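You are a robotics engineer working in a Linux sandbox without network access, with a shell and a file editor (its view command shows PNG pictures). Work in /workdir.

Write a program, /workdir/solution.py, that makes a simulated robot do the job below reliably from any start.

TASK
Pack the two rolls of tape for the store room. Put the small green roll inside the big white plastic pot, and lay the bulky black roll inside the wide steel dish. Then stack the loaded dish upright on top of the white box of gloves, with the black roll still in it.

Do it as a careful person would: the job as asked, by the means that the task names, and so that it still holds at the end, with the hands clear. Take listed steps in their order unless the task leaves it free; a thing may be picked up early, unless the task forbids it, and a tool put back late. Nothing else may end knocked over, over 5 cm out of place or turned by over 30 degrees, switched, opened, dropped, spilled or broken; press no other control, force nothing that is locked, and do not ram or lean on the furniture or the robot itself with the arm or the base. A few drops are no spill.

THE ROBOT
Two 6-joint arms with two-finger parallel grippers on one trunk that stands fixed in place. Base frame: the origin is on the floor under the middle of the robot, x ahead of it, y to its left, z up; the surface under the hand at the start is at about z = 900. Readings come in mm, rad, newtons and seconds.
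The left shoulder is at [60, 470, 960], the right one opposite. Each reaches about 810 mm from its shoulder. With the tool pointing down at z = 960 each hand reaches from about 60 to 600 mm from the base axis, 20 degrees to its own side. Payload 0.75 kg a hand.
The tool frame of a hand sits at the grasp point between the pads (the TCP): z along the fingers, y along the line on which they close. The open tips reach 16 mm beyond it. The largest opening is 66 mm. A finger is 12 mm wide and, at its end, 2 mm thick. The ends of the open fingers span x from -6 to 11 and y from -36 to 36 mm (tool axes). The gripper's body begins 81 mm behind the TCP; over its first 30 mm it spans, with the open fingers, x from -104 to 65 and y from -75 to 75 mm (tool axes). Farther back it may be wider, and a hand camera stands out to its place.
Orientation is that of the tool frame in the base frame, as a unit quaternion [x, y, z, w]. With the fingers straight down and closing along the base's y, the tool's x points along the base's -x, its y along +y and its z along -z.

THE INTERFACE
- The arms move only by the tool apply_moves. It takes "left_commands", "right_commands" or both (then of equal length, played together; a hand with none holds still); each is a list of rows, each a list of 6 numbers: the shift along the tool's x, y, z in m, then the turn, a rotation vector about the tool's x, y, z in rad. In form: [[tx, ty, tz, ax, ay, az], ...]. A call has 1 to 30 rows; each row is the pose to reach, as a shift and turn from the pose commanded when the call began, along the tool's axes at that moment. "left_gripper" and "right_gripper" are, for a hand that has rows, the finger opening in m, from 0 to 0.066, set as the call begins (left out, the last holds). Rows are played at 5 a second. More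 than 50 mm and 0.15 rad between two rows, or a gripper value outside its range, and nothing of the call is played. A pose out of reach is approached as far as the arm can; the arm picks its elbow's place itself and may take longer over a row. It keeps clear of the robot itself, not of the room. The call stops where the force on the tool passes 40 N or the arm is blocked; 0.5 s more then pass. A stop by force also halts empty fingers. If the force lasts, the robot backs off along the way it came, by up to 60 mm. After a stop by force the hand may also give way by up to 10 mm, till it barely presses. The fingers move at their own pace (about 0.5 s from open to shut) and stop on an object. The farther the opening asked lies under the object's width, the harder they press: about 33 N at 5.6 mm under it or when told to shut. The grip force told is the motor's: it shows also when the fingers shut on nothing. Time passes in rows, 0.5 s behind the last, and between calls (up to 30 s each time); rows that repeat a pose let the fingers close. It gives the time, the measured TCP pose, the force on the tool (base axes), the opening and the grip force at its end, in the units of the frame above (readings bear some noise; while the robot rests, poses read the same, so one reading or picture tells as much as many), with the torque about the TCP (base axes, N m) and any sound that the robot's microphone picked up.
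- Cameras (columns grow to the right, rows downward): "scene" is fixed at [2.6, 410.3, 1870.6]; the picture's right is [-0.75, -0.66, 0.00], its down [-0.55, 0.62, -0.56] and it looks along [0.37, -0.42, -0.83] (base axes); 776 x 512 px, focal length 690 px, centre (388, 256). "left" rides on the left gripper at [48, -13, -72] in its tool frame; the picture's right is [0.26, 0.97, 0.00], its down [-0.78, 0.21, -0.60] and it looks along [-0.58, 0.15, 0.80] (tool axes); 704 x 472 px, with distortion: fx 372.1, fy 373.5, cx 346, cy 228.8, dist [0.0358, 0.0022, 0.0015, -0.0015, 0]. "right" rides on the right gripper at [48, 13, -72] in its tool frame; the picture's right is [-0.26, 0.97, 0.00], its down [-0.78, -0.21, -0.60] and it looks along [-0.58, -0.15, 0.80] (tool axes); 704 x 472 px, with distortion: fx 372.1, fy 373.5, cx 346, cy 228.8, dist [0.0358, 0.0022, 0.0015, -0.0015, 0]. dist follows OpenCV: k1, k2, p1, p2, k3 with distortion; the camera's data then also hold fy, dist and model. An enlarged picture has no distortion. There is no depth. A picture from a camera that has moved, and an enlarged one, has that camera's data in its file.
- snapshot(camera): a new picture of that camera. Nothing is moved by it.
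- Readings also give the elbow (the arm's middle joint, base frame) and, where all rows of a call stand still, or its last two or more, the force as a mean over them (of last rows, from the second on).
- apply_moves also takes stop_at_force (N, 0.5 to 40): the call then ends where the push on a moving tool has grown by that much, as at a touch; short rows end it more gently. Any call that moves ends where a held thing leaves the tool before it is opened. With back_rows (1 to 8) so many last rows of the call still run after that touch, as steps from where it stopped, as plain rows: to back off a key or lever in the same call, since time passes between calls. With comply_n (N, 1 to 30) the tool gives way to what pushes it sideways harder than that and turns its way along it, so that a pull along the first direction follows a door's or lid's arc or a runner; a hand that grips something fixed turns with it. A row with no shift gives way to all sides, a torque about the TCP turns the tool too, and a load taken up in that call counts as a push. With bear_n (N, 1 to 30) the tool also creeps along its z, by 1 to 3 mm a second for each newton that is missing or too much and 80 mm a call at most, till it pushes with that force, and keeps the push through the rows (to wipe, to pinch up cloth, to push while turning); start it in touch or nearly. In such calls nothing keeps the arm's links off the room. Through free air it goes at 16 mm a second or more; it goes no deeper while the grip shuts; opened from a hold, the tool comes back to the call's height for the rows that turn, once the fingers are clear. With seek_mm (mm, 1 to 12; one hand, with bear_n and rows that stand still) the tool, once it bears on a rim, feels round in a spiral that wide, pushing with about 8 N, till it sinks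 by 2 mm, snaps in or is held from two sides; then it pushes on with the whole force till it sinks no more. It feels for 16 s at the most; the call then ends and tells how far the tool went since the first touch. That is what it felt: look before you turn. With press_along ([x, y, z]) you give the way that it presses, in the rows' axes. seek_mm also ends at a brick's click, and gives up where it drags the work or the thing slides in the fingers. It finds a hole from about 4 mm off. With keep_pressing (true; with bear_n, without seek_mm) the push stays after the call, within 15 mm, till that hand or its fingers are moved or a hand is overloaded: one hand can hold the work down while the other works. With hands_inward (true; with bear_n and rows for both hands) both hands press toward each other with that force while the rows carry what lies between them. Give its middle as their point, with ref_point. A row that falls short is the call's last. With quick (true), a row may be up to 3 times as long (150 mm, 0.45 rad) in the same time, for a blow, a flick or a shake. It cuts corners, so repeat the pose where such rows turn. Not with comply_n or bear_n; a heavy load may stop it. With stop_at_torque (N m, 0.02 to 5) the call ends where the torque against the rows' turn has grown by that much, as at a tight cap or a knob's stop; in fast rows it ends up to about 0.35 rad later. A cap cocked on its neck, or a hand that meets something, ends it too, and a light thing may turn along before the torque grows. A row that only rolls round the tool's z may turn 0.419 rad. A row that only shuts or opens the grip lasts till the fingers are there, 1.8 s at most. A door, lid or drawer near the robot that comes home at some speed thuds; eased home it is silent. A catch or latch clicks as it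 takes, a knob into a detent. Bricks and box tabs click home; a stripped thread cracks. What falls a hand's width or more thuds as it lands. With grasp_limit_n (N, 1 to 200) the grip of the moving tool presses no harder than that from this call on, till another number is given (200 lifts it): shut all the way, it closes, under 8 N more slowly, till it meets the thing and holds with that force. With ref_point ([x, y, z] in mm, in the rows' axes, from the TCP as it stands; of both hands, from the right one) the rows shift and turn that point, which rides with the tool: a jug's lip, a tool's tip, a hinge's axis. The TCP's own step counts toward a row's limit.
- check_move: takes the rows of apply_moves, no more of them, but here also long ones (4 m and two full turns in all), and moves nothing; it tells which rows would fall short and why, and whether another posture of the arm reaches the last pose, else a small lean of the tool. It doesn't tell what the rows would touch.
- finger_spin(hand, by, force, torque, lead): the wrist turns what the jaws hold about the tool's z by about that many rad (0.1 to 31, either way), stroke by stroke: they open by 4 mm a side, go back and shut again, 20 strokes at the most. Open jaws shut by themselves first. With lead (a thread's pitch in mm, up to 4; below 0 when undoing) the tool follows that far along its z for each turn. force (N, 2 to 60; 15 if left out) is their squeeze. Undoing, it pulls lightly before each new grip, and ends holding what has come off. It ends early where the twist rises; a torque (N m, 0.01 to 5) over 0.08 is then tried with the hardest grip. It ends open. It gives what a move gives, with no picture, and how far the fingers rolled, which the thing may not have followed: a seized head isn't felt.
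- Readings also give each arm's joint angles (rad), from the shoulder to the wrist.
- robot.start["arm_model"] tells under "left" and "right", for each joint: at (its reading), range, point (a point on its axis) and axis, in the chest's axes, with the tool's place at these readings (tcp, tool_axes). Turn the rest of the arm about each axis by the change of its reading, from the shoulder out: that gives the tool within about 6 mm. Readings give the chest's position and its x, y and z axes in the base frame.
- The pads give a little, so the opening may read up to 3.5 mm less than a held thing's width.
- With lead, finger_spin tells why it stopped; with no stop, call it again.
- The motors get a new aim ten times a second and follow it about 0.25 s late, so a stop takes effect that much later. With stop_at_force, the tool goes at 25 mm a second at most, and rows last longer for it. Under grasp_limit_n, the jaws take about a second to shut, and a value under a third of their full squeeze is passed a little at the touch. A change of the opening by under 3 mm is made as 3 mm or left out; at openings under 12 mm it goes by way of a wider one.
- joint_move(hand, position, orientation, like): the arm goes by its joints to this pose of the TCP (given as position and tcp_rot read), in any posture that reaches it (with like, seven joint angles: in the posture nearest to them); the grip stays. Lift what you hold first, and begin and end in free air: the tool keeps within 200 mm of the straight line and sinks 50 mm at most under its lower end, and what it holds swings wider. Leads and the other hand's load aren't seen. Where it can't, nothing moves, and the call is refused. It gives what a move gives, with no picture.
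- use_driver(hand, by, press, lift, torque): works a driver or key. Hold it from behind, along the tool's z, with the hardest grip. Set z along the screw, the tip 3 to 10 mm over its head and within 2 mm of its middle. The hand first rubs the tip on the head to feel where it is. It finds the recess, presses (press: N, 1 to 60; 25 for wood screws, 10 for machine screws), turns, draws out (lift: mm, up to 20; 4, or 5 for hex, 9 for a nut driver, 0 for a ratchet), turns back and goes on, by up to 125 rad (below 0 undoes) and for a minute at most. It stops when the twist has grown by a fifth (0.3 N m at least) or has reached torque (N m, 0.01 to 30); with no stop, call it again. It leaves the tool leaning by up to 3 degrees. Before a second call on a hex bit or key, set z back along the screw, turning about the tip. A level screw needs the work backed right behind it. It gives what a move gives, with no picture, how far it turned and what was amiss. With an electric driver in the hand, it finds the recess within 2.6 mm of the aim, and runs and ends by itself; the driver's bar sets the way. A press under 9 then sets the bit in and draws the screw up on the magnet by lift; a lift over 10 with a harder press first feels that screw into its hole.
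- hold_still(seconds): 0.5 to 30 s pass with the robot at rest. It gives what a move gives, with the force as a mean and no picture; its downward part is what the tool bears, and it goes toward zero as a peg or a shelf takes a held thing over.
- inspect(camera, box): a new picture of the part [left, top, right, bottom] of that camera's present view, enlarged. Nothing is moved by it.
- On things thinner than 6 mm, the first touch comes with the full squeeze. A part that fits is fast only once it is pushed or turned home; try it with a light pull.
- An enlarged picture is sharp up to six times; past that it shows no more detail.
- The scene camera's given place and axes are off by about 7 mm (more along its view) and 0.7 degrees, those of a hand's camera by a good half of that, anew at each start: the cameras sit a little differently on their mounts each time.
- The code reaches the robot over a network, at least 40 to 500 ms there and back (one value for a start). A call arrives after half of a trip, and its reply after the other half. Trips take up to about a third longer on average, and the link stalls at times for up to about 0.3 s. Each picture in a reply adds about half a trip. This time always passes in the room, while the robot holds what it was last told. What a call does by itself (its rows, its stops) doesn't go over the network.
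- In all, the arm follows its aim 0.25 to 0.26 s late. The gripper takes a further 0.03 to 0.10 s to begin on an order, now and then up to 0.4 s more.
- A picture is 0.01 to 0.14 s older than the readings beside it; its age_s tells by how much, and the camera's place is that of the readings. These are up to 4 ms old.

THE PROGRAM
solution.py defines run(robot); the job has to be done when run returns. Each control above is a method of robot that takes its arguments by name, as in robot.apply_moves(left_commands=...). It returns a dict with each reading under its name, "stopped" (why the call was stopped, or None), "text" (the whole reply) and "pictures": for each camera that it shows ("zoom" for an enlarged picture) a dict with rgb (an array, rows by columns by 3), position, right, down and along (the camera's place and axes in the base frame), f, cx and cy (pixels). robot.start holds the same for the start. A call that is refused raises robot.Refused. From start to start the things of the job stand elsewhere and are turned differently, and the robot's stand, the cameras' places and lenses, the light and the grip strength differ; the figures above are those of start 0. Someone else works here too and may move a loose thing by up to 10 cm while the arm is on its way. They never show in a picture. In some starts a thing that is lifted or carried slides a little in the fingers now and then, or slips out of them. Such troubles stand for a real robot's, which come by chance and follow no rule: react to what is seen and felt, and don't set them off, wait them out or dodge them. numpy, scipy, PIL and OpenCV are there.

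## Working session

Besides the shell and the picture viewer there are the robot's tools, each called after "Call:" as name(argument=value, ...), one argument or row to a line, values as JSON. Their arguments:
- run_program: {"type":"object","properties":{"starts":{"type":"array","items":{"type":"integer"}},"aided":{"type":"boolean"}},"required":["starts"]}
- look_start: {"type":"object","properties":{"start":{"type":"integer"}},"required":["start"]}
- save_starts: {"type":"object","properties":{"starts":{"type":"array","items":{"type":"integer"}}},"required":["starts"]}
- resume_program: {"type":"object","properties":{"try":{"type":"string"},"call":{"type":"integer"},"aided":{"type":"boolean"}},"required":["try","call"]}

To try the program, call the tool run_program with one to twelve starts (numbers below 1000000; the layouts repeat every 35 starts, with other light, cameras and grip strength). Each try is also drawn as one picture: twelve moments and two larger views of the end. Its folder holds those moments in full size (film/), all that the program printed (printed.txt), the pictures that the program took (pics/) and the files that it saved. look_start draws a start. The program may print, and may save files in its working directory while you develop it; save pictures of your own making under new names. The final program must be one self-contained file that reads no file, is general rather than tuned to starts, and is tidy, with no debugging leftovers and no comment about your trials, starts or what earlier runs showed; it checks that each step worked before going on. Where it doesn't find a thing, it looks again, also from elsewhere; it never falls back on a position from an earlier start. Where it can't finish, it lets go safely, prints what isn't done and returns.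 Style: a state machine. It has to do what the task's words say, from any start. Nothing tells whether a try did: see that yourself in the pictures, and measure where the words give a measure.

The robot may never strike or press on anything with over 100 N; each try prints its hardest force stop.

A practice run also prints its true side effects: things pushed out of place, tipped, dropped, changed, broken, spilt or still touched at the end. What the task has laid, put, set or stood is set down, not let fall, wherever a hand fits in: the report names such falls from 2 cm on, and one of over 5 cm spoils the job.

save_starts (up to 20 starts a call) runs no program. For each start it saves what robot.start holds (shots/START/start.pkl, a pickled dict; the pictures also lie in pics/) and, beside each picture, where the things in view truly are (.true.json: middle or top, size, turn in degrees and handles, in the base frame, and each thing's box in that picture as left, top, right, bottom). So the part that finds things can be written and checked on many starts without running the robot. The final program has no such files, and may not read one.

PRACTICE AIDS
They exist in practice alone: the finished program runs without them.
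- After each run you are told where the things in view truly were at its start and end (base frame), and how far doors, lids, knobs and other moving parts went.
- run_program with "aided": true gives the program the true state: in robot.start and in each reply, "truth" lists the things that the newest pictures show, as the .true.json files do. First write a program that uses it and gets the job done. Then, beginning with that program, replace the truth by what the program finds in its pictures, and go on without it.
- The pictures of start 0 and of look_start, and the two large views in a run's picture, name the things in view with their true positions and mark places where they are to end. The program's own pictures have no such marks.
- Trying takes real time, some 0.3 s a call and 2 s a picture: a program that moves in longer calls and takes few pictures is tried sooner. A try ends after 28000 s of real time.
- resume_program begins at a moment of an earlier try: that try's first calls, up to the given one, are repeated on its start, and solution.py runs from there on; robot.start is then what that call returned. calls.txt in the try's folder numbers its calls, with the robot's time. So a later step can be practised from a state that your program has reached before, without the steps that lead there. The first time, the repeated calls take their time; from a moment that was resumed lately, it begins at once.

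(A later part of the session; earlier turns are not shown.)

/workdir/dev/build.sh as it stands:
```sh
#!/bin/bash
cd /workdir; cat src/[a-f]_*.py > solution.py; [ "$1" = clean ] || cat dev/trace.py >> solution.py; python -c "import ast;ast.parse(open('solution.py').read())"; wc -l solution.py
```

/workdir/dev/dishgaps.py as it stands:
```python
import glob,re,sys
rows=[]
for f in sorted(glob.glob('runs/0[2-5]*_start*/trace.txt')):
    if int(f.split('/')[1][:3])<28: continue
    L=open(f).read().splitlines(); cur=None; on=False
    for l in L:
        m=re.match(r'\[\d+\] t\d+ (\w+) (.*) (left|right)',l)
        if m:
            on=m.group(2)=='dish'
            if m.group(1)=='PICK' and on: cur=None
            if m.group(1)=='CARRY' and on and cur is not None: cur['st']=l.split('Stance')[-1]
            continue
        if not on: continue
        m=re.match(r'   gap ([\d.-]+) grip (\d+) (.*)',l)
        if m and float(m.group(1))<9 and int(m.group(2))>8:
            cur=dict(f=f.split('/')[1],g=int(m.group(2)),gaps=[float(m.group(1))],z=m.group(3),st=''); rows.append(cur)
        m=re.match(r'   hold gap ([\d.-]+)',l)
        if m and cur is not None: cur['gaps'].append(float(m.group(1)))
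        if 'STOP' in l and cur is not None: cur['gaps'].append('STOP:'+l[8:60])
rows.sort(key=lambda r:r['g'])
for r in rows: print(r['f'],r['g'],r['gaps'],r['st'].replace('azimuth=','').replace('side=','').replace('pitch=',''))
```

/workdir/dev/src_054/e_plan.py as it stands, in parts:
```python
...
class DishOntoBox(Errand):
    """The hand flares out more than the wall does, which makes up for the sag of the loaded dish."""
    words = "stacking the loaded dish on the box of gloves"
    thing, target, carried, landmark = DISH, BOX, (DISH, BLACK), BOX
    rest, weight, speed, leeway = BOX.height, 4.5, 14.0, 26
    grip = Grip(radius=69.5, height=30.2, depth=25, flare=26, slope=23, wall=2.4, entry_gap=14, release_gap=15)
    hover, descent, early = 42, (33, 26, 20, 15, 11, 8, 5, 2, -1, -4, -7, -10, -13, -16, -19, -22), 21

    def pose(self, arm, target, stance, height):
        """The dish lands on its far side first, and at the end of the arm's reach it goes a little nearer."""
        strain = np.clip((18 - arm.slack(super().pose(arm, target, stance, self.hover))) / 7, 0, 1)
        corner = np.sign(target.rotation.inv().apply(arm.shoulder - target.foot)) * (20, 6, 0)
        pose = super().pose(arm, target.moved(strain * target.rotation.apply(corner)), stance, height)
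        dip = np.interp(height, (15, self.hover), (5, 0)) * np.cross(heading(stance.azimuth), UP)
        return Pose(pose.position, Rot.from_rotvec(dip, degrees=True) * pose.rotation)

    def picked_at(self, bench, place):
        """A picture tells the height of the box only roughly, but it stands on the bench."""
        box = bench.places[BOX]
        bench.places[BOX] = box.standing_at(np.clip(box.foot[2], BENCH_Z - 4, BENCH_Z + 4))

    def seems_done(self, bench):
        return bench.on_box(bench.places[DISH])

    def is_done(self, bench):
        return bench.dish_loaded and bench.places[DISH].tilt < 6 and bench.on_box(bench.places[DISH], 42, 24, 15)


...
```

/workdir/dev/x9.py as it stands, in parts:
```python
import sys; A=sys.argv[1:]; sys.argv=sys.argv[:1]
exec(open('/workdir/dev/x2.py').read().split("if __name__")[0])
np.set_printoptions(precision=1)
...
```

```bash
cd /workdir; for f in runs/0[2-5]*_start*/trace.txt; do n=${f#runs/}; n=${n%%_*}; [ $((10#$n)) -ge 28 ] || continue; grep -H "While.*\(left the tool\|slipped\)" $f | sed -e 's/.trace.txt//' -e 's/; the comm.*//' -e 's/the held thing left the tool/LEFT/' -e 's/ arm was stopped: stopped in//' -e 's/runs.//' | cut -c1-130; done | sort -t: -k2 | uniq | awk '{print}' | head -70
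```

```text
028_start4230:While laying the black roll inside the dish: the right row 10 (right hand): LEFT
028_start4230:While laying the black roll inside the dish: the right row 5 (right hand): LEFT
032_start4230:While laying the black roll inside the dish: the right row 5 (right hand): LEFT
046_start20015:While laying the black roll inside the dish: the right row 5 (right hand): LEFT
036_start7008:While laying the black roll inside the dish: the right row 8 (right hand): LEFT
051_start20011:While stacking the loaded dish on the box of gloves: the dish has slipped from the fingers.
051_start20015:While stacking the loaded dish on the box of gloves: the dish has slipped from the fingers.
051_start20027:While stacking the loaded dish on the box of gloves: the dish has slipped from the fingers.
054_start7011:While stacking the loaded dish on the box of gloves: the left row 10 (left hand): LEFT
054_start7011:While stacking the loaded dish on the box of gloves: the left row 24 (left hand): LEFT
030_start4208:While stacking the loaded dish on the box of gloves: the left row 4 (left hand): LEFT
035_start4212:While stacking the loaded dish on the box of gloves: the left row 4 (left hand): LEFT
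036_start4224:While stacking the loaded dish on the box of gloves: the left row 5 (left hand): LEFT
052_start20023:While stacking the loaded dish on the box of gloves: the left row 5 (left hand): LEFT
051_start20015:While stacking the loaded dish on the box of gloves: the left row 6 (left hand): LEFT
028_start4229:While stacking the loaded dish on the box of gloves: the right row 5 (right hand): LEFT
044_start32:While stacking the loaded dish on the box of gloves: the right row 5 (right hand): LEFT
030_start12:While stacking the loaded dish on the box of gloves: the right row 6 (right hand): LEFT
048_start32:While stacking the loaded dish on the box of gloves: the right row 6 (right hand): LEFT
051_start20011:While stacking the loaded dish on the box of gloves: the right row 6 (right hand): LEFT
```

```bash
cd /workdir; python - <<'E'
import sys; sys.path.insert(0,'/workdir/dev'); from sub import *
sub(P,'''    """The hand flares out more than the wall does, which makes up for the sag of the loaded dish."""''','''    """The hand flares out more than the wall does, which makes up for the sag of the loaded dish.

    The load tends to pry the fingers apart, so they reach down almost to the floor of the dish.
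    """''')
sub(P,'radius=69.5, height=30.2, depth=25,','radius=68.7, height=28.4, depth=29,')
E
dev/build.sh
```

```text
2121 solution.py
```

Call:
run_program(
  starts=[7011,7013,4214,7012,4229,4234,4215,20087,20042,20019],
)

```text
start 7011: the program ran to its end; ended at 230 s after 149 calls; force stops 0; side effects: none; picture: runs/057_start7011/film.png
truly, at the start (base frame, mm): insulating tape middle [432.0, 294.0, 909.0], turned -88.0 degrees; waste water pot middle [289.0, 177.0, 965.0], turned -149.0 degrees; duct tape middle [352.0, -286.0, 924.0], turned 92.0 degrees; parts dish top [303.0, -61.0, 914.0], turned -155.0 degrees; steel parts dish middle [303.0, -61.0, 921.0], turned -155.0 degrees; box of nitrile gloves middle [529.0, 56.0, 933.0], turned 92.0 degrees; absolute filter middle [545.0, -410.0, 950.0], turned -86.0 degrees; coarse filter middle [565.0, -505.0, 950.0], turned -99.0 degrees; clogged filter middle [570.0, -320.0, 950.0], turned -77.0 degrees; memory card middle [530.0, -230.0, 902.0], turned -78.0 degrees
truly, at the end (base frame, mm): insulating tape middle [285.0, 163.0, 913.0], turned -121.0 degrees; waste water pot middle [289.0, 177.0, 965.0], turned -149.0 degrees; duct tape middle [528.0, 68.0, 1004.0], turned 89.0 degrees; parts dish top [530.0, 71.0, 980.0], turned 175.0 degrees; steel parts dish middle [530.0, 71.0, 987.0], turned 175.0 degrees; box of nitrile gloves middle [529.0, 56.0, 933.0], turned 92.0 degrees; absolute filter middle [545.0, -410.0, 950.0], turned -86.0 degrees; coarse filter middle [565.0, -505.0, 950.0], turned -99.0 degrees; beaker middle [550.0, 350.0, 947.0], turned -90.0 degrees; weighing dish middle [530.0, 565.0, 912.0], turned -90.0 degrees; salt pot middle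 [570.0, 460.0, 930.0], turned -90.0 degrees; clogged filter middle [570.0, -320.0, 950.0], turned -77.0 degrees; spare jar middle [430.0, 800.0, 939.0], turned -90.0 degrees; memory card middle [530.0, -230.0, 902.0], turned -78.0 degrees
truly, parts that move: cleaner spray trigger turns from 0 (shut) to 20 (open) degrees: -0 at the start, -0 to -0 on the way, -0 at the end; lab balance tare button slides from 0 (shut) to 2 (open) mm: -0 at the start, -0 to -0 on the way, -0 at the end; generator switch turns from -12 (shut) to 12 (open) degrees: -12 at the start, -12 to -12 on the way, -12 at the end; fan speed dial turns from -120 (shut) to 120 (open) degrees: -120 at the start, -120 to -120 on the way, -120 at the end; fan switch turns from -12 (shut) to 12 (open) degrees: -12 at the start, -12 to -12 on the way, -12 at the end; generator head turns from 0 (shut) to 100 (open) degrees: -0 at the start, -0 to -0 on the way, -0 at the end
All done.

start 7013: the program ran to its end; ended at 250 s after 152 calls; force stops 0; side effects: none; picture: runs/057_start7013/film.png
truly, at the start (base frame, mm): insulating tape middle [528.0, 178.0, 909.0], turned 162.0 degrees; waste water pot middle [346.0, 124.0, 965.0], turned 60.0 degrees; duct tape middle [293.0, -243.0, 924.0], turned 88.0 degrees; parts dish top [361.0, -70.0, 914.0], turned -111.0 degrees; steel parts dish middle [361.0, -70.0, 921.0], turned -111.0 degrees; box of nitrile gloves middle [540.0, -30.0, 933.0], turned -90.0 degrees; absolute filter middle [545.0, -460.0, 950.0], turned -86.0 degrees; weighing dish middle [530.0, 515.0, 912.0], turned -90.0 degrees; coarse filter middle [565.0, -555.0, 950.0], turned -99.0 degrees; clogged filter middle [570.0, -370.0, 950.0], turned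 -77.0 degrees; salt pot middle [570.0, 410.0, 930.0], turned -90.0 degrees; beaker middle [550.0, 300.0, 947.0], turned -90.0 degrees; spare jar middle [430.0, 750.0, 939.0], turned -90.0 degrees; memory card middle [530.0, -280.0, 902.0], turned -78.0 degrees; stirring spoon middle [590.0, 660.0, 907.0], turned -83.0 degrees
truly, at the end (base frame, mm): insulating tape middle [358.0, 134.0, 913.0], turned 141.0 degrees; waste water pot middle [346.0, 124.0, 965.0], turned 60.0 degrees; duct tape middle [534.0, -33.0, 1004.0], turned 93.0 degrees; parts dish top [529.0, -33.0, 980.0], turned -124.0 degrees; steel parts dish middle [529.0, -33.0, 987.0], turned -124.0 degrees; box of nitrile gloves middle [539.0, -30.0, 933.0], turned -90.0 degrees; absolute filter middle [545.0, -460.0, 950.0], turned -86.0 degrees; coarse filter middle [565.0, -555.0, 950.0], turned -99.0 degrees; clogged filter middle [570.0, -370.0, 950.0], turned -77.0 degrees; memory card middle [530.0, -280.0, 902.0], turned -78.0 degrees
truly, parts that move: lab oven heat dial turns from 0 (shut) to 270 (open) degrees: 0 at the start, 0 to 0 on the way, 0 at the end; generator switch turns from -12 (shut) to 12 (open) degrees: -12 at the start, -12 to -12 on the way, -12 at the end; generator head turns from 0 (shut) to 100 (open) degrees: -0 at the start, -0 to -0 on the way, -0 at the end; top drawer slides from 0 (shut) to 475 (open) mm: 0 at the start, 0 to 0 on the way, 0 at the end; fan switch turns from -12 (shut) to 12 (open) degrees: -12 at the start, -12 to -12 on the way, -12 at the end; fan speed dial turns from -120 (shut) to 120 (open) degrees: -120 at the start, -120 to -120 on the way, -120 at the end; second drawer slides from 0 (shut) to 475 (open) mm: 0 at the start,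 0 to 0 on the way, 0 at the end
All done.

start 4214: the program ran to its end; ended at 718 s after 286 calls; force stops 0; side effects: duct tape tipped; duct tape is still touched; parts dish was dropped, not set down; steel parts dish was let fall 9 cm into its place; picture: runs/057_start4214/film.png
truly, at the start (base frame, mm): insulating tape middle [470.0, 308.0, 909.0], turned 153.0 degrees; waste water pot middle [284.0, 230.0, 965.0], turned -157.0 degrees; duct tape middle [337.0, -267.0, 924.0], turned 110.0 degrees; parts dish top [326.0, -19.0, 914.0], turned 155.0 degrees; steel parts dish middle [326.0, -19.0, 921.0], turned 155.0 degrees; box of nitrile gloves middle [540.0, 70.0, 933.0], turned -90.0 degrees; coarse filter middle [565.0, -455.0, 950.0], turned -99.0 degrees; beaker middle [550.0, 400.0, 947.0], turned -90.0 degrees; absolute filter middle [545.0, -360.0, 950.0], turned -86.0 degrees; salt pot middle [570.0, 510.0, 930.0], turned -90.0 degrees; weighing dish middle [530.0, 615.0, 912.0], turned -90.0 degrees; clogged filter middle [570.0, -270.0, 950.0], turned -77.0 degrees
truly, at the end (base frame, mm): insulating tape middle [278.0, 215.0, 913.0], turned 121.0 degrees; waste water pot middle [284.0, 230.0, 965.0], turned -157.0 degrees; duct tape middle [62.0, 124.0, 857.0], turned 52.0 degrees; parts dish top [277.0, -1.0, 914.0], turned 133.0 degrees; steel parts dish middle [277.0, -1.0, 921.0], turned 133.0 degrees; box of nitrile gloves middle [540.0, 70.0, 933.0], turned -90.0 degrees; coarse filter middle [565.0, -455.0, 950.0], turned -99.0 degrees; absolute filter middle [545.0, -360.0, 950.0], turned -86.0 degrees; salt pot middle [570.0, 510.0, 930.0], turned -90.0 degrees; clogged filter middle [570.0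, -270.0, 950.0], turned -77.0 degrees; flask of salt water middle [690.0, 390.0, 972.0], turned -90.0 degrees; memory card middle [530.0, -180.0, 902.0], turned -78.0 degrees
truly, parts that move: generator switch turns from -12 (shut) to 12 (open) degrees: -12 at the start, -12 to -12 on the way, -12 at the end; generator head turns from 0 (shut) to 100 (open) degrees: -0 at the start, -0 to -0 on the way, -0 at the end; top drawer slides from 0 (shut) to 475 (open) mm: 0 at the start, 0 to 0 on the way, 0 at the end; fan speed dial turns from -120 (shut) to 120 (open) degrees: -120 at the start, -120 to -120 on the way, -120 at the end; second drawer slides from 0 (shut) to 475 (open) mm: 0 at the start, 0 to 0 on the way, 0 at the end; fan switch turns from -12 (shut) to 12 (open) degrees: -12 at the start, -12 to -12 on the way, -12 at the end; cleaner spray trigger turns from 0 (shut) to 20 (open) degrees: -0 at the start, -0 to -0 on the way, -0 at the end
While stacking the loaded dish on the box of gloves: the left arm was stopped: stopped in row 8 (left hand): the held thing left the tool; the commanded pose is now the measured one.
While stacking the loaded dish on the box of gloves: the black roll has moved under the hand.
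While stacking the loaded dish on the box of gloves: the left hand does not see the dish where it was.
While laying the black roll inside the dish: a thing is nowhere to be seen.
While laying the black roll inside the dish: a thing is nowhere to be seen.
While laying the black roll inside the dish: a thing is nowhere to be seen.
Not done: laying the black roll inside the dish; stacking the loaded dish on the box of gloves.

start 7012: the program ran to its end; ended at 329 s after 184 calls; force stops 0; side effects: none; picture: runs/057_start7012/film.png
truly, at the start (base frame, mm): insulating tape middle [532.0, 198.0, 909.0], turned 94.0 degrees; waste water pot middle [354.0, 190.0, 965.0], turned -149.0 degrees; duct tape middle [402.0, -264.0, 924.0], turned -85.0 degrees; parts dish top [405.0, -67.0, 914.0], turned -166.0 degrees; steel parts dish middle [405.0, -67.0, 921.0], turned -166.0 degrees; box of nitrile gloves middle [590.0, 20.0, 933.0], turned -90.0 degrees; absolute filter middle [595.0, -410.0, 950.0], turned -86.0 degrees; coarse filter middle [615.0, -505.0, 950.0], turned -99.0 degrees; weighing dish middle [580.0, 565.0, 912.0], turned -90.0 degrees; beaker middle [600.0, 350.0, 947.0], turned -90.0 degrees; salt pot middle [620.0, 460.0, 930.0], turned -90.0 degrees; clogged filter middle [620.0, -320.0, 950.0], turned -77.0 degrees; spare jar middle [480.0, 800.0, 939.0], turned -90.0 degrees
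truly, at the end (base frame, mm): insulating tape middle [347.0, 177.0, 913.0], turned 71.0 degrees; waste water pot middle [354.0, 190.0, 965.0], turned -149.0 degrees; duct tape middle [587.0, 35.0, 1004.0], turned -38.0 degrees; parts dish top [584.0, 34.0, 980.0], turned -148.0 degrees; steel parts dish middle [584.0, 34.0, 987.0], turned -148.0 degrees; box of nitrile gloves middle [587.0, 26.0, 933.0], turned -90.0 degrees; absolute filter middle [595.0, -410.0, 950.0], turned -86.0 degrees; weighing dish middle [580.0, 565.0, 912.0], turned -90.0 degrees; beaker middle [600.0, 350.0, 947.0], turned -90.0 degrees; coarse filter middle [615.0, -505.0, 950.0], turned -99.0 degrees; salt pot middle [620.0, 460.0, 930.0], turned -90.0 degrees; clogged filter middle [620.0, -320.0, 950.0], turned -77.0 degrees
truly, parts that move: generator switch turns from -12 (shut) to 12 (open) degrees: -12 at the start, -12 to -12 on the way, -12 at the end; cleaner spray trigger turns from 0 (shut) to 20 (open) degrees: -0 at the start, -0 to -0 on the way, -0 at the end; generator head turns from 0 (shut) to 100 (open) degrees: -0 at the start, -0 to -0 on the way, -0 at the end; top drawer slides from 0 (shut) to 475 (open) mm: 0 at the start, 0 to 0 on the way, 0 at the end; fan speed dial turns from -120 (shut) to 120 (open) degrees: -120 at the start, -120 to -120 on the way, -120 at the end; fan switch turns from -12 (shut) to 12 (open) degrees: -12 at the start, -12 to -12 on the way, -12 at the end; second drawer slides from 0 (shut) to 475 (open) mm: 0 at the start, 0 to 0 on the way, 0 at the end
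While laying the black roll inside the dish: the black roll is no longer under the hand.
While stacking the loaded dish on the box of gloves: the left arm was stopped: stopped in row 6 (left hand): the held thing left the tool; the commanded pose is now the measured one.
All done.

start 4229: the program ran to its end; ended at 270 s after 146 calls; force stops 0; side effects: none; picture: runs/057_start4229/film.png
truly, at the start (base frame, mm): insulating tape middle [509.0, 252.0, 909.0], turned 24.0 degrees; waste water pot middle [346.0, 197.0, 965.0], turned 134.0 degrees; duct tape middle [394.0, -181.0, 924.0], turned -87.0 degrees; parts dish top [402.0, -6.0, 914.0], turned 175.0 degrees; steel parts dish middle [402.0, -6.0, 921.0], turned 175.0 degrees; box of nitrile gloves middle [568.0, 0.0, 933.0], turned -90.0 degrees; beaker middle [600.0, 400.0, 947.0], turned -90.0 degrees; absolute filter middle [595.0, -360.0, 950.0], turned -86.0 degrees; coarse filter middle [615.0, -455.0, 950.0], turned -99.0 degrees; salt pot middle [620.0, 510.0, 930.0], turned -90.0 degrees; weighing dish middle [580.0, 615.0, 912.0], turned -90.0 degrees; clogged filter middle [620.0, -270.0, 950.0], turned -77.0 degrees
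truly, at the end (base frame, mm): insulating tape middle [332.0, 189.0, 913.0], turned -27.0 degrees; waste water pot middle [345.0, 198.0, 965.0], turned 134.0 degrees; duct tape middle [557.0, 12.0, 1004.0], turned -104.0 degrees; parts dish top [556.0, 12.0, 980.0], turned 141.0 degrees; steel parts dish middle [556.0, 12.0, 987.0], turned 141.0 degrees; box of nitrile gloves middle [566.0, -1.0, 933.0], turned -90.0 degrees; beaker middle [600.0, 400.0, 947.0], turned -90.0 degrees; coarse filter middle [615.0, -455.0, 950.0], turned -99.0 degrees; absolute filter middle [595.0, -360.0, 950.0], turned -86.0 degrees; salt pot middle [620.0, 510.0, 930.0], turned -90.0 degrees; weighing dish middle [580.0, 615.0, 912.0], turned -90.0 degrees; clogged filter middle [620.0, -270.0, 950.0], turned -77.0 degrees
truly, parts that move: generator switch turns from -12 (shut) to 12 (open) degrees: -12 at the start, -12 to -12 on the way, -12 at the end; generator head turns from 0 (shut) to 100 (open) degrees: -0 at the start, -0 to -0 on the way, -0 at the end; cleaner spray trigger turns from 0 (shut) to 20 (open) degrees: -0 at the start, -0 to -0 on the way, -0 at the end; top drawer slides from 0 (shut) to 475 (open) mm: 0 at the start, 0 to 0 on the way, 0 at the end; fan switch turns from -12 (shut) to 12 (open) degrees: -12 at the start, -12 to -12 on the way, -12 at the end; second drawer slides from 0 (shut) to 475 (open) mm: 0 at the start, 0 to 0 on the way, 0 at the end
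All done.

start 4234: the program ran to its end; ended at 341 s after 185 calls; force stops 0; side effects: none; picture: runs/057_start4234/film.png
truly, at the start (base frame, mm): insulating tape middle [439.0, 377.0, 909.0], turned -119.0 degrees; waste water pot middle [390.0, 186.0, 965.0], turned 95.0 degrees; duct tape middle [331.0, -153.0, 924.0], turned 72.0 degrees; parts dish top [390.0, 20.0, 914.0], turned -90.0 degrees; steel parts dish middle [390.0, 20.0, 921.0], turned -90.0 degrees; box of nitrile gloves middle [540.0, 120.0, 933.0], turned -90.0 degrees; coarse filter middle [565.0, -405.0, 950.0], turned -99.0 degrees; absolute filter middle [545.0, -310.0, 950.0], turned -86.0 degrees; clogged filter middle [570.0, -220.0, 950.0], turned -77.0 degrees
truly, at the end (base frame, mm): waste water pot middle [391.0, 186.0, 965.0], turned 95.0 degrees; duct tape middle [530.0, 118.0, 1004.0], turned 38.0 degrees; parts dish top [533.0, 121.0, 980.0], turned -139.0 degrees; steel parts dish middle [533.0, 121.0, 987.0], turned -139.0 degrees; box of nitrile gloves middle [540.0, 120.0, 933.0], turned -90.0 degrees; beaker middle [550.0, 450.0, 947.0], turned -90.0 degrees; salt pot middle [570.0, 560.0, 930.0], turned -90.0 degrees; weighing dish middle [530.0, 665.0, 912.0], turned -90.0 degrees; flask of salt water middle [690.0, 440.0, 972.0], turned -90.0 degrees
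truly, parts that move: cleaner spray trigger turns from 0 (shut) to 20 (open) degrees: -0 at the start, -0 to -0 on the way, -0 at the end; generator head turns from 0 (shut) to 100 (open) degrees: -0 at the start, -0 to -0 on the way, -0 at the end; generator switch turns from -12 (shut) to 12 (open) degrees: -12 at the start, -12 to -12 on the way, -12 at the end; lab balance tare button slides from 0 (shut) to 2 (open) mm: -0 at the start, -0 to -0 on the way, -0 at the end; top drawer slides from 0 (shut) to 475 (open) mm: 0 at the start, 0 to 0 on the way, 0 at the end; fan speed dial turns from -120 (shut) to 120 (open) degrees: -120 at the start, -120 to -120 on the way, -120 at the end; fan switch turns from -12 (shut) to 12 (open) degrees: -12 at the start, -12 to -12 on the way, -12 at the end; second drawer slides from 0 (shut) to 475 (open) mm: 0 at the start, 0 to 0 on the way, 0 at the end
All done.

start 4215: the program ran to its end; ended at 366 s after 184 calls; force stops 0; side effects: none; picture: runs/057_start4215/film.png
truly, at the start (base frame, mm): insulating tape middle [437.0, 273.0, 909.0], turned -59.0 degrees; waste water pot middle [314.0, 119.0, 965.0], turned 76.0 degrees; duct tape middle [346.0, -345.0, 924.0], turned 160.0 degrees; parts dish top [313.0, -84.0, 914.0], turned 73.0 degrees; steel parts dish middle [313.0, -84.0, 921.0], turned 73.0 degrees; box of nitrile gloves middle [540.0, 20.0, 933.0], turned -90.0 degrees; absolute filter middle [545.0, -410.0, 950.0], turned -86.0 degrees; coarse filter middle [565.0, -505.0, 950.0], turned -99.0 degrees; weighing dish middle [530.0, 565.0, 912.0], turned -90.0 degrees; beaker middle [550.0, 350.0, 947.0], turned -90.0 degrees; salt pot middle [570.0, 460.0,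 930.0], turned -90.0 degrees; clogged filter middle [570.0, -320.0, 950.0], turned -77.0 degrees; memory card middle [530.0, -230.0, 902.0], turned -78.0 degrees; spare jar middle [430.0, 800.0, 939.0], turned -90.0 degrees; stirring spoon middle [590.0, 710.0, 907.0], turned -83.0 degrees
truly, at the end (base frame, mm): insulating tape middle [326.0, 130.0, 913.0], turned -91.0 degrees; waste water pot middle [314.0, 119.0, 965.0], turned 76.0 degrees; duct tape middle [529.0, 38.0, 1004.0], turned -146.0 degrees; parts dish top [527.0, 39.0, 980.0], turned 63.0 degrees; steel parts dish middle [527.0, 39.0, 987.0], turned 63.0 degrees; box of nitrile gloves middle [539.0, 21.0, 933.0], turned -90.0 degrees; weighing dish middle [530.0, 565.0, 912.0], turned -90.0 degrees; beaker middle [550.0, 350.0, 947.0], turned -90.0 degrees; salt pot middle [570.0, 460.0, 930.0], turned -90.0 degrees; spare jar middle [430.0, 800.0, 939.0], turned -90.0 degrees; coarse filter middle [565.0, -505.0, 950.0], turned -99.0 degrees; stirring spoon middle [590.0, 710.0, 907.0], turned -83.0 degrees; absolute filter middle [545.0, -410.0, 950.0], turned -86.0 degrees
truly, parts that move: generator switch turns from -12 (shut) to 12 (open) degrees: -12 at the start, -12 to -12 on the way, -12 at the end; cleaner spray trigger turns from 0 (shut) to 20 (open) degrees: -0 at the start, -0 to -0 on the way, -0 at the end; generator head turns from 0 (shut) to 100 (open) degrees: -0 at the start, -0 to -0 on the way, -0 at the end; top drawer slides from 0 (shut) to 475 (open) mm: 0 at the start, 0 to 0 on the way, 0 at the end; fan speed dial turns from -120 (shut) to 120 (open) degrees: -120 at the start, -120 to -120 on the way, -120 at the end; second drawer slides from 0 (shut) to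 475 (open) mm: 0 at the start, 0 to 0 on the way, 0 at the end; fan switch turns from -12 (shut) to 12 (open) degrees: -12 at the start, -12 to -12 on the way, -12 at the end
While laying the black roll inside the dish: the right arm was stopped: stopped in row 7 (right hand): the held thing left the tool; the commanded pose is now the measured one.
All done.

start 20087: the program ran to its end; ended at 326 s after 202 calls; force stops 0; side effects: none; picture: runs/057_start20087/film.png
truly, at the start (base frame, mm): insulating tape middle [515.0, 291.0, 909.0], turned 73.0 degrees; waste water pot middle [445.0, 140.0, 965.0], turned -71.0 degrees; duct tape middle [415.0, -318.0, 924.0], turned -78.0 degrees; parts dish top [426.0, -112.0, 914.0], turned -100.0 degrees; steel parts dish middle [426.0, -112.0, 921.0], turned -100.0 degrees; box of nitrile gloves middle [640.0, -30.0, 933.0], turned -90.0 degrees; absolute filter middle [645.0, -460.0, 950.0], turned -86.0 degrees; weighing dish middle [630.0, 515.0, 912.0], turned -90.0 degrees; coarse filter middle [665.0, -555.0, 950.0], turned -99.0 degrees; spare jar middle [530.0, 750.0, 939.0], turned -90.0 degrees; clogged filter middle [670.0, -370.0, 950.0], turned -77.0 degrees; salt pot middle [670.0, 410.0, 930.0], turned -90.0 degrees; beaker middle [650.0, 300.0, 947.0], turned -90.0 degrees
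truly, at the end (base frame, mm): insulating tape middle [448.0, 125.0, 913.0], turned 42.0 degrees; waste water pot middle [445.0, 140.0, 965.0], turned -71.0 degrees; duct tape middle [640.0, -51.0, 1004.0], turned -158.0 degrees; steel parts dish middle [636.0, -48.0, 987.0], turned 166.0 degrees; box of nitrile gloves middle [640.0, -30.0, 933.0], turned -90.0 degrees; weighing dish middle [630.0, 515.0, 912.0], turned -90.0 degrees; spare jar middle [530.0, 750.0, 939.0], turned -90.0 degrees
truly, parts that move: cleaner spray trigger turns from 0 (shut) to 20 (open) degrees: -0 at the start, -0 to -0 on the way, -0 at the end; lab balance tare button slides from 0 (shut) to 2 (open) mm: -0 at the start, -0 to -0 on the way, -0 at the end; lab balance side door slides from 0 (shut) to 108 (open) mm: 0 at the start, 0 to 0 on the way, 0 at the end; generator switch turns from -12 (shut) to 12 (open) degrees: -12 at the start, -12 to -12 on the way, -12 at the end; generator head turns from 0 (shut) to 100 (open) degrees: -0 at the start, -0 to -0 on the way, -0 at the end; top drawer slides from 0 (shut) to 475 (open) mm: 0 at the start, 0 to 0 on the way, 0 at the end; fan speed dial turns from -120 (shut) to 120 (open) degrees: -120 at the start, -120 to -120 on the way, -120 at the end; fan switch turns from -12 (shut) to 12 (open) degrees: -12 at the start, -12 to -12 on the way, -12 at the end
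While stacking the loaded dish on the box of gloves: the black roll has moved under the hand.
While stacking the loaded dish on the box of gloves: a finger has met the top of the dish.
All done.

start 20042: the program ran to its end; ended at 343 s after 177 calls; force stops 0; side effects: none; picture: runs/057_start20042/film.png
truly, at the start (base frame, mm): insulating tape middle [549.0, 310.0, 909.0], turned -9.0 degrees; waste water pot middle [417.0, 169.0, 965.0], turned 167.0 degrees; duct tape middle [438.0, -355.0, 924.0], turned 17.0 degrees; parts dish top [406.0, -19.0, 914.0], turned 111.0 degrees; steel parts dish middle [406.0, -19.0, 921.0], turned 111.0 degrees; box of nitrile gloves middle [590.0, 70.0, 933.0], turned -90.0 degrees; beaker middle [600.0, 400.0, 947.0], turned -90.0 degrees; absolute filter middle [595.0, -360.0, 950.0], turned -86.0 degrees; coarse filter middle [615.0, -455.0, 950.0], turned -99.0 degrees; salt pot middle [620.0, 510.0, 930.0], turned -90.0 degrees; weighing dish middle [580.0, 615.0, 912.0], turned -90.0 degrees; clogged filter middle [620.0, -270.0, 950.0], turned -77.0 degrees
truly, at the end (base frame, mm): insulating tape middle [407.0, 176.0, 913.0], turned -23.0 degrees; waste water pot middle [418.0, 167.0, 965.0], turned 168.0 degrees; duct tape middle [594.0, 86.0, 1004.0], turned 66.0 degrees; steel parts dish middle [592.0, 84.0, 987.0], turned 132.0 degrees; box of nitrile gloves middle [589.0, 71.0, 933.0], turned -90.0 degrees; coarse filter middle [615.0, -455.0, 950.0], turned -99.0 degrees; absolute filter middle [595.0, -360.0, 950.0], turned -86.0 degrees; weighing dish middle [580.0, 615.0, 912.0], turned -90.0 degrees; clogged filter middle [620.0, -270.0, 950.0], turned -77.0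 degrees
truly, parts that move: generator switch turns from -12 (shut) to 12 (open) degrees: -12 at the start, -12 to -12 on the way, -12 at the end; cleaner spray trigger turns from 0 (shut) to 20 (open) degrees: -0 at the start, -0 to -0 on the way, -0 at the end; generator head turns from 0 (shut) to 100 (open) degrees: -0 at the start, -0 to -0 on the way, -0 at the end; top drawer slides from 0 (shut) to 475 (open) mm: 0 at the start, 0 to 0 on the way, 0 at the end; fan switch turns from -12 (shut) to 12 (open) degrees: -12 at the start, -12 to -12 on the way, -12 at the end; fan speed dial turns from -120 (shut) to 120 (open) degrees: -120 at the start, -120 to -120 on the way, -120 at the end; second drawer slides from 0 (shut) to 475 (open) mm: 0 at the start, 0 to 0 on the way, 0 at the end
While putting the green roll inside the pot: the green roll is no longer under the hand.
All done.

start 20019: the program ran to its end; ended at 269 s after 152 calls; force stops 0; side effects: none; picture: runs/057_start20019/film.png
truly, at the start (base frame, mm): insulating tape middle [439.0, 377.0, 909.0], turned -119.0 degrees; waste water pot middle [390.0, 186.0, 965.0], turned 95.0 degrees; duct tape middle [331.0, -153.0, 924.0], turned 72.0 degrees; parts dish top [390.0, 20.0, 914.0], turned -90.0 degrees; steel parts dish middle [390.0, 20.0, 921.0], turned -90.0 degrees; box of nitrile gloves middle [540.0, 120.0, 933.0], turned -90.0 degrees; coarse filter middle [565.0, -405.0, 950.0], turned -99.0 degrees; absolute filter middle [545.0, -310.0, 950.0], turned -86.0 degrees; clogged filter middle [570.0, -220.0, 950.0], turned -77.0 degrees
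truly, at the end (base frame, mm): insulating tape middle [403.0, 194.0, 913.0], turned -120.0 degrees; waste water pot middle [390.0, 186.0, 965.0], turned 95.0 degrees; duct tape middle [541.0, 122.0, 1004.0], turned 48.0 degrees; parts dish top [537.0, 123.0, 980.0], turned -136.0 degrees; steel parts dish middle [537.0, 123.0, 987.0], turned -136.0 degrees; box of nitrile gloves middle [540.0, 120.0, 933.0], turned -90.0 degrees; beaker middle [550.0, 450.0, 947.0], turned -90.0 degrees; coarse filter middle [565.0, -405.0, 950.0], turned -99.0 degrees; absolute filter middle [545.0, -310.0, 950.0], turned -86.0 degrees; salt pot middle [570.0, 560.0, 930.0], turned -90.0 degrees; weighing dish middle [530.0, 665.0, 912.0], turned -90.0 degrees; clogged filter middle [570.0, -220.0, 950.0], turned -77.0 degrees; flask of salt water middle [690.0, 440.0, 972.0], turned -90.0 degrees
truly, parts that move: cleaner spray trigger turns from 0 (shut) to 20 (open) degrees: -0 at the start, -0 to -0 on the way, -0 at the end; generator switch turns from -12 (shut) to 12 (open) degrees: -12 at the start, -12 to -12 on the way, -12 at the end; lab balance tare button slides from 0 (shut) to 2 (open) mm: -0 at the start, -0 to -0 on the way, -0 at the end; generator head turns from 0 (shut) to 100 (open) degrees: -0 at the start, -0 to -0 on the way, -0 at the end; top drawer slides from 0 (shut) to 475 (open) mm: 0 at the start, 0 to 0 on the way, 0 at the end; fan switch turns from -12 (shut) to 12 (open) degrees: -12 at the start, -12 to -12 on the way, -12 at the end; fan speed dial turns from -120 (shut) to 120 (open) degrees: -120 at the start, -120 to -120 on the way, -120 at the end; second drawer slides from 0 (shut) to 475 (open) mm: 0 at the start, 0 to 0 on the way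, 0 at the end
All done.
```

```bash
cd /workdir; python dev/dishgaps.py | grep "^057" | cut -c1-170; for s in 4214 7012; do echo == $s; grep -n "PICK dish" -A17 runs/057_start$s/trace.txt | head -19 | cut -c1-170 | grep -v "confirm\|plan"; done; echo; grep -B8 -A6 "STOP" runs/057_start4215/trace.txt | cut -c1-170; grep -B14 "finger has met" runs/057_start20087/trace.txt | cut -c1-170
```

```text
057_start20087 20 [4.8, 7.1, 7.3, 7.3, 5.3] (255, 1, -46)
057_start4215 20 [4.5, 4.5, 4.8, 4.8, 3.9] (150, -1, 0)
057_start20042 21 [2.4, 3.0, 3.2, 3.5, 2.7] (210, -1, -46)
057_start7013 22 [2.7, 2.7, 2.7, 2.7, 2.7] (210, -1, 24)
057_start20019 23 [4.7, 4.7, 4.9, 4.7, 4.4] (165, -1, -12)
057_start4229 23 [4.0, 4.7, 3.8, 3.8, 2.6] (210, -1, -36)
057_start4234 23 [2.6, 3.9, 3.9, 3.9, 2.6] (150, -1, 0)
057_start7011 23 [4.5, 4.3, 3.8, 3.8, 3.4] (120, -1, 12)
057_start4214 24 [3.2, 3.2, 'STOP:stopped in row 8 (left hand): the held thing left th'] (135, -1, 0)
057_start7012 26 [4.5, 4.8, 'STOP:stopped in row 6 (left hand): the held thing left th'] (165, -1, -36)
057_start7012 26 [4.4, 5.0, 4.4, 4.9, 3.2] (165, -1, -36)
== 4214
83:[122] t221 PICK dish left 
85-   [124] hand black roll [321.1 -23.2 918.4] tilt1.8 q0.99 o0.99 s1.00 near [331.7 -19.6 912.4] 
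87-   [125] search box of gloves none
88-   [126] zoom pot [727.1 110.5 900. ] tilt0.0 q0.22 o0.26 s0.98
89-   [127] zoom pot [661.6 367.7 900. ] tilt0.0 q0.36 o0.38 s0.75
90-   [127] search pot none
92-   [130] hand black roll [323.6 -20.8 916.6] tilt0.6 q1.00 o1.00 s0.79 near [326.5 -21.1 916.9] 
94-   [136] last black roll [324.  -20.7 918. ] tilt0.1 q0.93 o0.93 s0.65 d [-0.3  0.1  0.6]
95-   feel False 963:5.7/6 955:1.8/6 940:-1.7/6 934:-0.9/7 xy [-1.6  2.5]
96-   gap 3.2 grip 24 [274.   23.7 932.2]
97-   hold gap 3.2 [272.1  21.8 972.2]  
98-[145] t262 CARRY dish left Stance(azimuth=135, side=-1, pitch=0)
99-   [147] zoom pot [729.7 112.2 900. ] tilt0.0 q0.28 o0.33 s1.00
100-   [148] zoom pot [ 650.5 -520.4  900. ] tilt0.0 q0.27 o0.27 s1.00
--
== 7012
81:[116] t206 PICK dish left 
83-   [118] hand black roll [405.2 -59.8 910.7] tilt1.9 q0.97 o0.97 s1.00 near [409.2 -58.  914.2] 
85-   [120] zoom pot [332.4 166.4 900. ] tilt0.0 q0.25 o0.25 s0.38
86-   [120] search pot none
88-   [123] hand black roll [411.8 -58.7 917.3] tilt0.8 q0.98 o0.98 s0.61 near [408.6 -64.1 914.8] 
90-   [125] last black roll [411.9 -59.8 917.9] tilt0.2 q0.96 o0.96 s0.69 d [-0.1 -0.1  0.1]
91-   feel False 965:-0.3/6 956:-2.6/4 942:-1.4/6 935:0.2/7 xy [-0.1 -0.3]
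92-   gap 4.5 grip 26 [345.4 -40.8 935.9]
93-   hold gap 4.8 [344.6 -42.2 966.8]  
94-[132] t234 CARRY dish left Stance(azimuth=165, side=-1, pitch=-36)
95-   glance [ 0. 50. 30.]
96-   STOP stopped in row 6 (left hand): the held thing left the tool; the commanded pose is now the measured one
97-While stacking the loaded dish on the box of gloves: the left arm was stopped: stopped in row 6 (left hand): the held thing left the tool; the commanded pose is now th
98-[135] t238 RECOVER dish left 
--

   [66] hand black roll [ 349.3 -348.7  900.5] tilt0.7 q0.97 o0.97 s0.82 near [ 347.7 -347.5  899.5] 
   [68] last black roll [ 348.5 -348.1  899.7] tilt0.1 q0.98 o0.98 s0.78 d [ 0.1  0.  -0.2]
   feel False 967:0.2/7 958:-0.6/7 939:0.9/6 932:0.3/6 xy [0.4 0.7]
   gap 19.5 grip 20 [ 303.3 -332.   931.4]
   hold gap 19.5 [ 299.8 -333.9  956.6]  
[74] t149 CARRY black roll right Stance(azimuth=165, side=1, pitch=0)
   [75] held [ 343.8 -350.3  924.1] tilt1.9 q0.92 o0.99 s0.25 turn 1.0 d [0.1 0.1 0.9]  
   glance [ 12.5 -21.7  30. ]
   STOP stopped in row 7 (right hand): the held thing left the tool; the commanded pose is now the measured one
While laying the black roll inside the dish: the right arm was stopped: stopped in row 7 (right hand): the held thing left the tool; the commanded pose is now the measure
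[78] t154 RECOVER black roll right 
   gap 27.9 grip 0 [ 299.1 -314.8 1045.2]
[81] t162 SURVEY black roll right 
   scene black roll [ 267.2 -356.2  900. ] tilt0.0 q0.97 o0.97 s0.66 
   glass [[553.8 346.7  37.  995. ]] None
   scene dish [432.6 -96.7 900. ] tilt0.0 q0.67 o0.67 s0.61 
   glass [[655.  303.7  37.  995. ]] None
[126] t203 PREVIEW dish right 
   [128] hand box of gloves [641.9 -24.3 898.9] tilt0.2 q0.92 o0.92 s0.91 near [642.  -23.4 899.2] 
   shift [-12.5  32.2   0. ]
[129] t211 PICK dish right 
   plan 60 Stance(azimuth=225, side=1, pitch=-46)
   [131] hand black roll [ 428.9 -105.6  916. ] tilt0.7 q1.00 o1.00 s1.00 near [ 427.7 -103.2  916.2] 
   [131] confirm dish [ 426.8 -106.7  901.9] tilt0.7 q0.86 o0.86 s0.39 aim [ 428.8 -105.5  902. ] 8 
   plan 57 Stance(azimuth=225, side=1, pitch=-46)
   [135] hand black roll [ 424.3 -125.7  907.5] tilt4.2 q1.00 o1.00 s0.34 near [ 430.  -107.6  915.2] 
   [135] confirm dish [ 423.1 -123.5  893.5] tilt4.2 q0.33 o0.33 s0.09 aim [ 421.8 -127.9  893.5] 4 
   [141] last black roll [ 426.3 -126.5  905.4] tilt4.2 q1.00 o1.00 s0.54 d [ 2.  -0.7 -2.1]
   feel True 958:9.6/1 949:2.6/6 934:3.5/9 928:8.7/20 xy [-0.7  1.1]
While stacking the loaded dish on the box of gloves: a finger has met the top of the dish.
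```

View /workdir/runs/057_start4214/film.png

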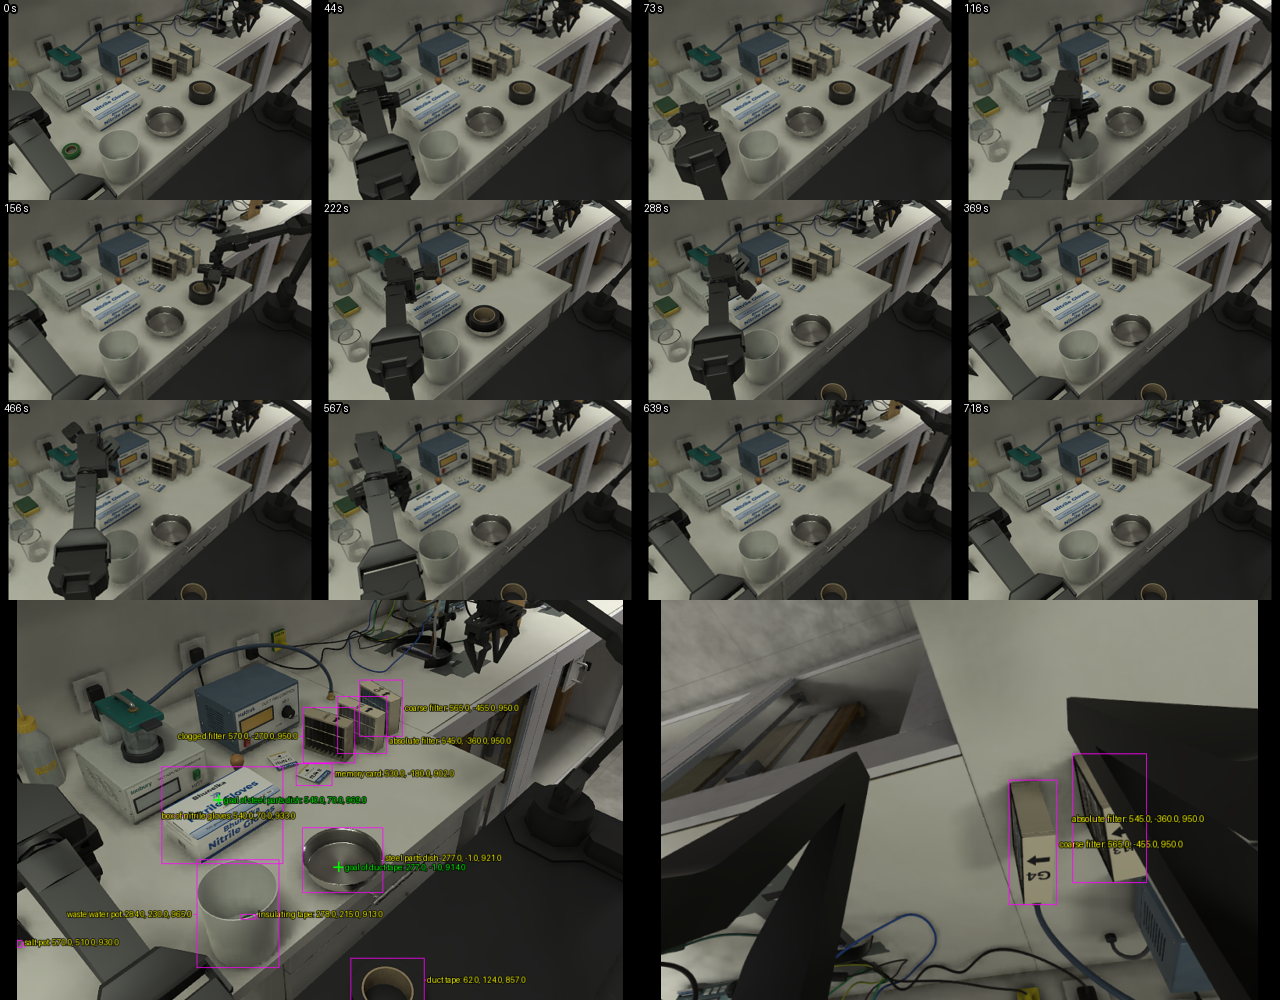

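```bash
cd /workdir; for f in runs/0[3-5]*_start*/trace.txt; do awk -v f=$f '/CARRY dish/{c=1} /AIM dish/{if(c)c=2} /SET_DOWN dish|RECOVER/{if(c&&s!="")print substr(f,6,16), s; c=0; s=""} c&&/glance/{gsub(/ +/," ");s=s" G"$0} c&&/confirm box/{split($0,a,"tilt"); split(a[2],b," "); s=s" "b[2]" "b[4]} c&&/scene box/{s=s" SCENE"}' $f; done | sed -e 's/glance //g' -e 's/ \+/ /g' | awk 'NR>0' | tail -75 | cut -c1-120; ls runs/057_start4214; head -5 runs/057_start4214/calls.txt | cut -c1-200
```

```text
046_start20027/t G [-21.7 12.5 30. ] q0.61 s0.26
046_start20034/t G [25. 43.3 30. ] q0.56 s0.28
046_start20037/t G [-25. 0. 30.] q0.57 s0.38
047_start20015/t G [12.5 21.7 30. ] q0.72 s0.25
047_start20027/t G [-21.7 12.5 30. ] q0.46 s0.29
047_start20046/t G [-21.7 -12.5 30. ] q0.81 s0.27
047_start20049/t G [ 0. 50. 30.] q0.77 s0.29
047_start20050/t G [12.5 21.7 30. ] q0.78 s0.25
047_start20062/t G [-25. 0. 30.] q0.45 s0.28
047_start20080/t G [43.3 25. 0. ] q0.78 s0.26
047_start20089/t G [0. 0. 0.] q0.64 s0.29
047_start20102/t G [ 0. -25. 0.] q0.69 s0.21
047_start20116/t G [ 21.7 -12.5 30. ] q0.84 s0.34
048_start20011/t G [-21.7 -12.5 30. ] q0.45 s0.23
048_start20054/t G [ 0. -25. 30.] q0.62 s0.27
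048_start20063/t G [-50. 0. 30.] q0.67 s0.28
048_start32/trac G [ 0. -25. 0.]
048_start32/trac G [ 0. -25. 0.] q0.95 s0.31
048_start32/trac G [ 0. -25. 0.] q0.95 s0.26
049_start20011/t G [ 12.5 -21.7 0. ] q0.40 s0.15
049_start20015/t G [12.5 21.7 30. ] q0.72 s0.25
050_start20011/t G [0. 0. 0.] q0.35 s0.12 G [0. 0. 0.] q0.35 s0.12
050_start20011/t G [-21.7 -12.5 30. ] q0.63 s0.22
050_start20027/t G [-21.7 12.5 30. ] q0.55 s0.26
051_start20011/t G [ 12.5 -21.7 0. ]
051_start20011/t G [-21.7 -12.5 30. ] q0.54 s0.22
051_start20015/t G [12.5 21.7 30. ]
051_start20015/t G [ 0. 0. 30.] q0.68 s0.27
051_start20027/t G [-21.7 12.5 30. ] q0.50 s0.27
052_start20006/t G [ 0. 25. 30.] q1.00 s0.24
052_start20010/t G [0. 0. 0.] q0.60 s0.18
052_start20019/t G [-12.5 -21.7 30. ] q0.75 s0.23 G [-12.5 -21.7 30. ] q0.63 s0.20
052_start20023/t G [25. 43.3 30. ]
052_start20023/t G [ 0. 50. 30.] q0.51 s0.20
052_start20026/t G [ 0. 75. 30.] q0.54 s0.15
052_start20029/t G [ 0. 25. 0.] q0.92 s0.29
052_start20042/t G [ 0. 50. 30.] q0.41 s0.12
052_start20048/t G [ 0. 50. 30.] q0.76 s0.26
052_start20060/t G [ 25. -43.3 30. ] q0.35 s0.25
052_start20069/t G [37.5 65. 30. ] q0.59 s0.29
053_start20023/t G [ 0. 50. 30.] q0.49 s0.19
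053_start20027/t G [-21.7 12.5 30. ] q0.55 s0.26
053_start20071/t G [-50. 0. 30.] q0.82 s0.28
053_start20077/t G [ 0. 75. 30.] q0.49 s0.13
053_start20081/t G [-25. 0. 30.] q0.27 s0.23
053_start20085/t G [12.5 21.7 30. ] q0.72 s0.23
053_start20086/t G [37.5 65. 30. ] q0.49 s0.30
053_start20087/t G [ 0. -25. 0.] q0.96 s0.29
053_start20113/t G [ 21.7 -12.5 0. ] q0.92 s0.27
053_start20114/t G [ 0. 25. 30.] q0.83 s0.35
054_start7000/tr G [12.5 21.7 0. ] q0.38 s0.19
054_start7001/tr G [25. 43.3 30. ] q0.69 s0.27
054_start7002/tr G [25. 43.3 30. ] q0.85 s0.29
054_start7004/tr G [-12.5 -21.7 30. ] q0.58 s0.23
054_start7010/tr G [ 0. -50. 30.] q0.43 s0.16
054_start7011/tr G [-12.5 21.7 0. ]
054_start7011/tr G [52.5 90.9 30. ]
054_start7012/tr G [ 0. 50. 30.] q0.86 s0.31
054_start7013/tr G [ 25. -43.3 30. ] q0.81 s0.29
054_start7015/tr G [25. 43.3 0. ] q0.93 s0.30
054_start7017/tr G [-25. 0. 30.] q0.61 s0.37
054_start7018/tr G [ 0. 50. 30.] q0.69 s0.24
054_start8758/tr G [-50. 0. 30.] q0.68 s0.29
055_start7011/tr G [-12.5 21.7 0. ] q0.13 s0.16
057_start20019/t G [0. 0. 0.] q0.32 s0.15
057_start20042/t G [-25. 43.3 30. ] q0.45 s0.13
057_start20087/t G [ 0. -25. 0.] q0.95 s0.30
057_start4214/tr G [ 0. 50. 30.]
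057_start4215/tr G [ 0. 25. 0.] q0.36 s0.13
057_start4229/tr G [ 0. 50. 30.] q0.79 s0.29
057_start4234/tr G [0. 0. 0.] q0.55 s0.29
057_start7011/tr G [-12.5 21.7 0. ] q0.34 s0.17
057_start7012/tr G [ 0. 50. 30.]
057_start7012/tr G [ 0. 50. 30.] q0.90 s0.31
057_start7013/tr G [ 25. -43.3 30. ] q0.81 s0.28
calls.txt
film
film.png
pics
printed.txt
solution.py
trace.txt
1 0.2 s snapshot
2 1.4 s inspect
3 2.6 s inspect
4 8.4 s inspect
5 9.1 s inspect
```

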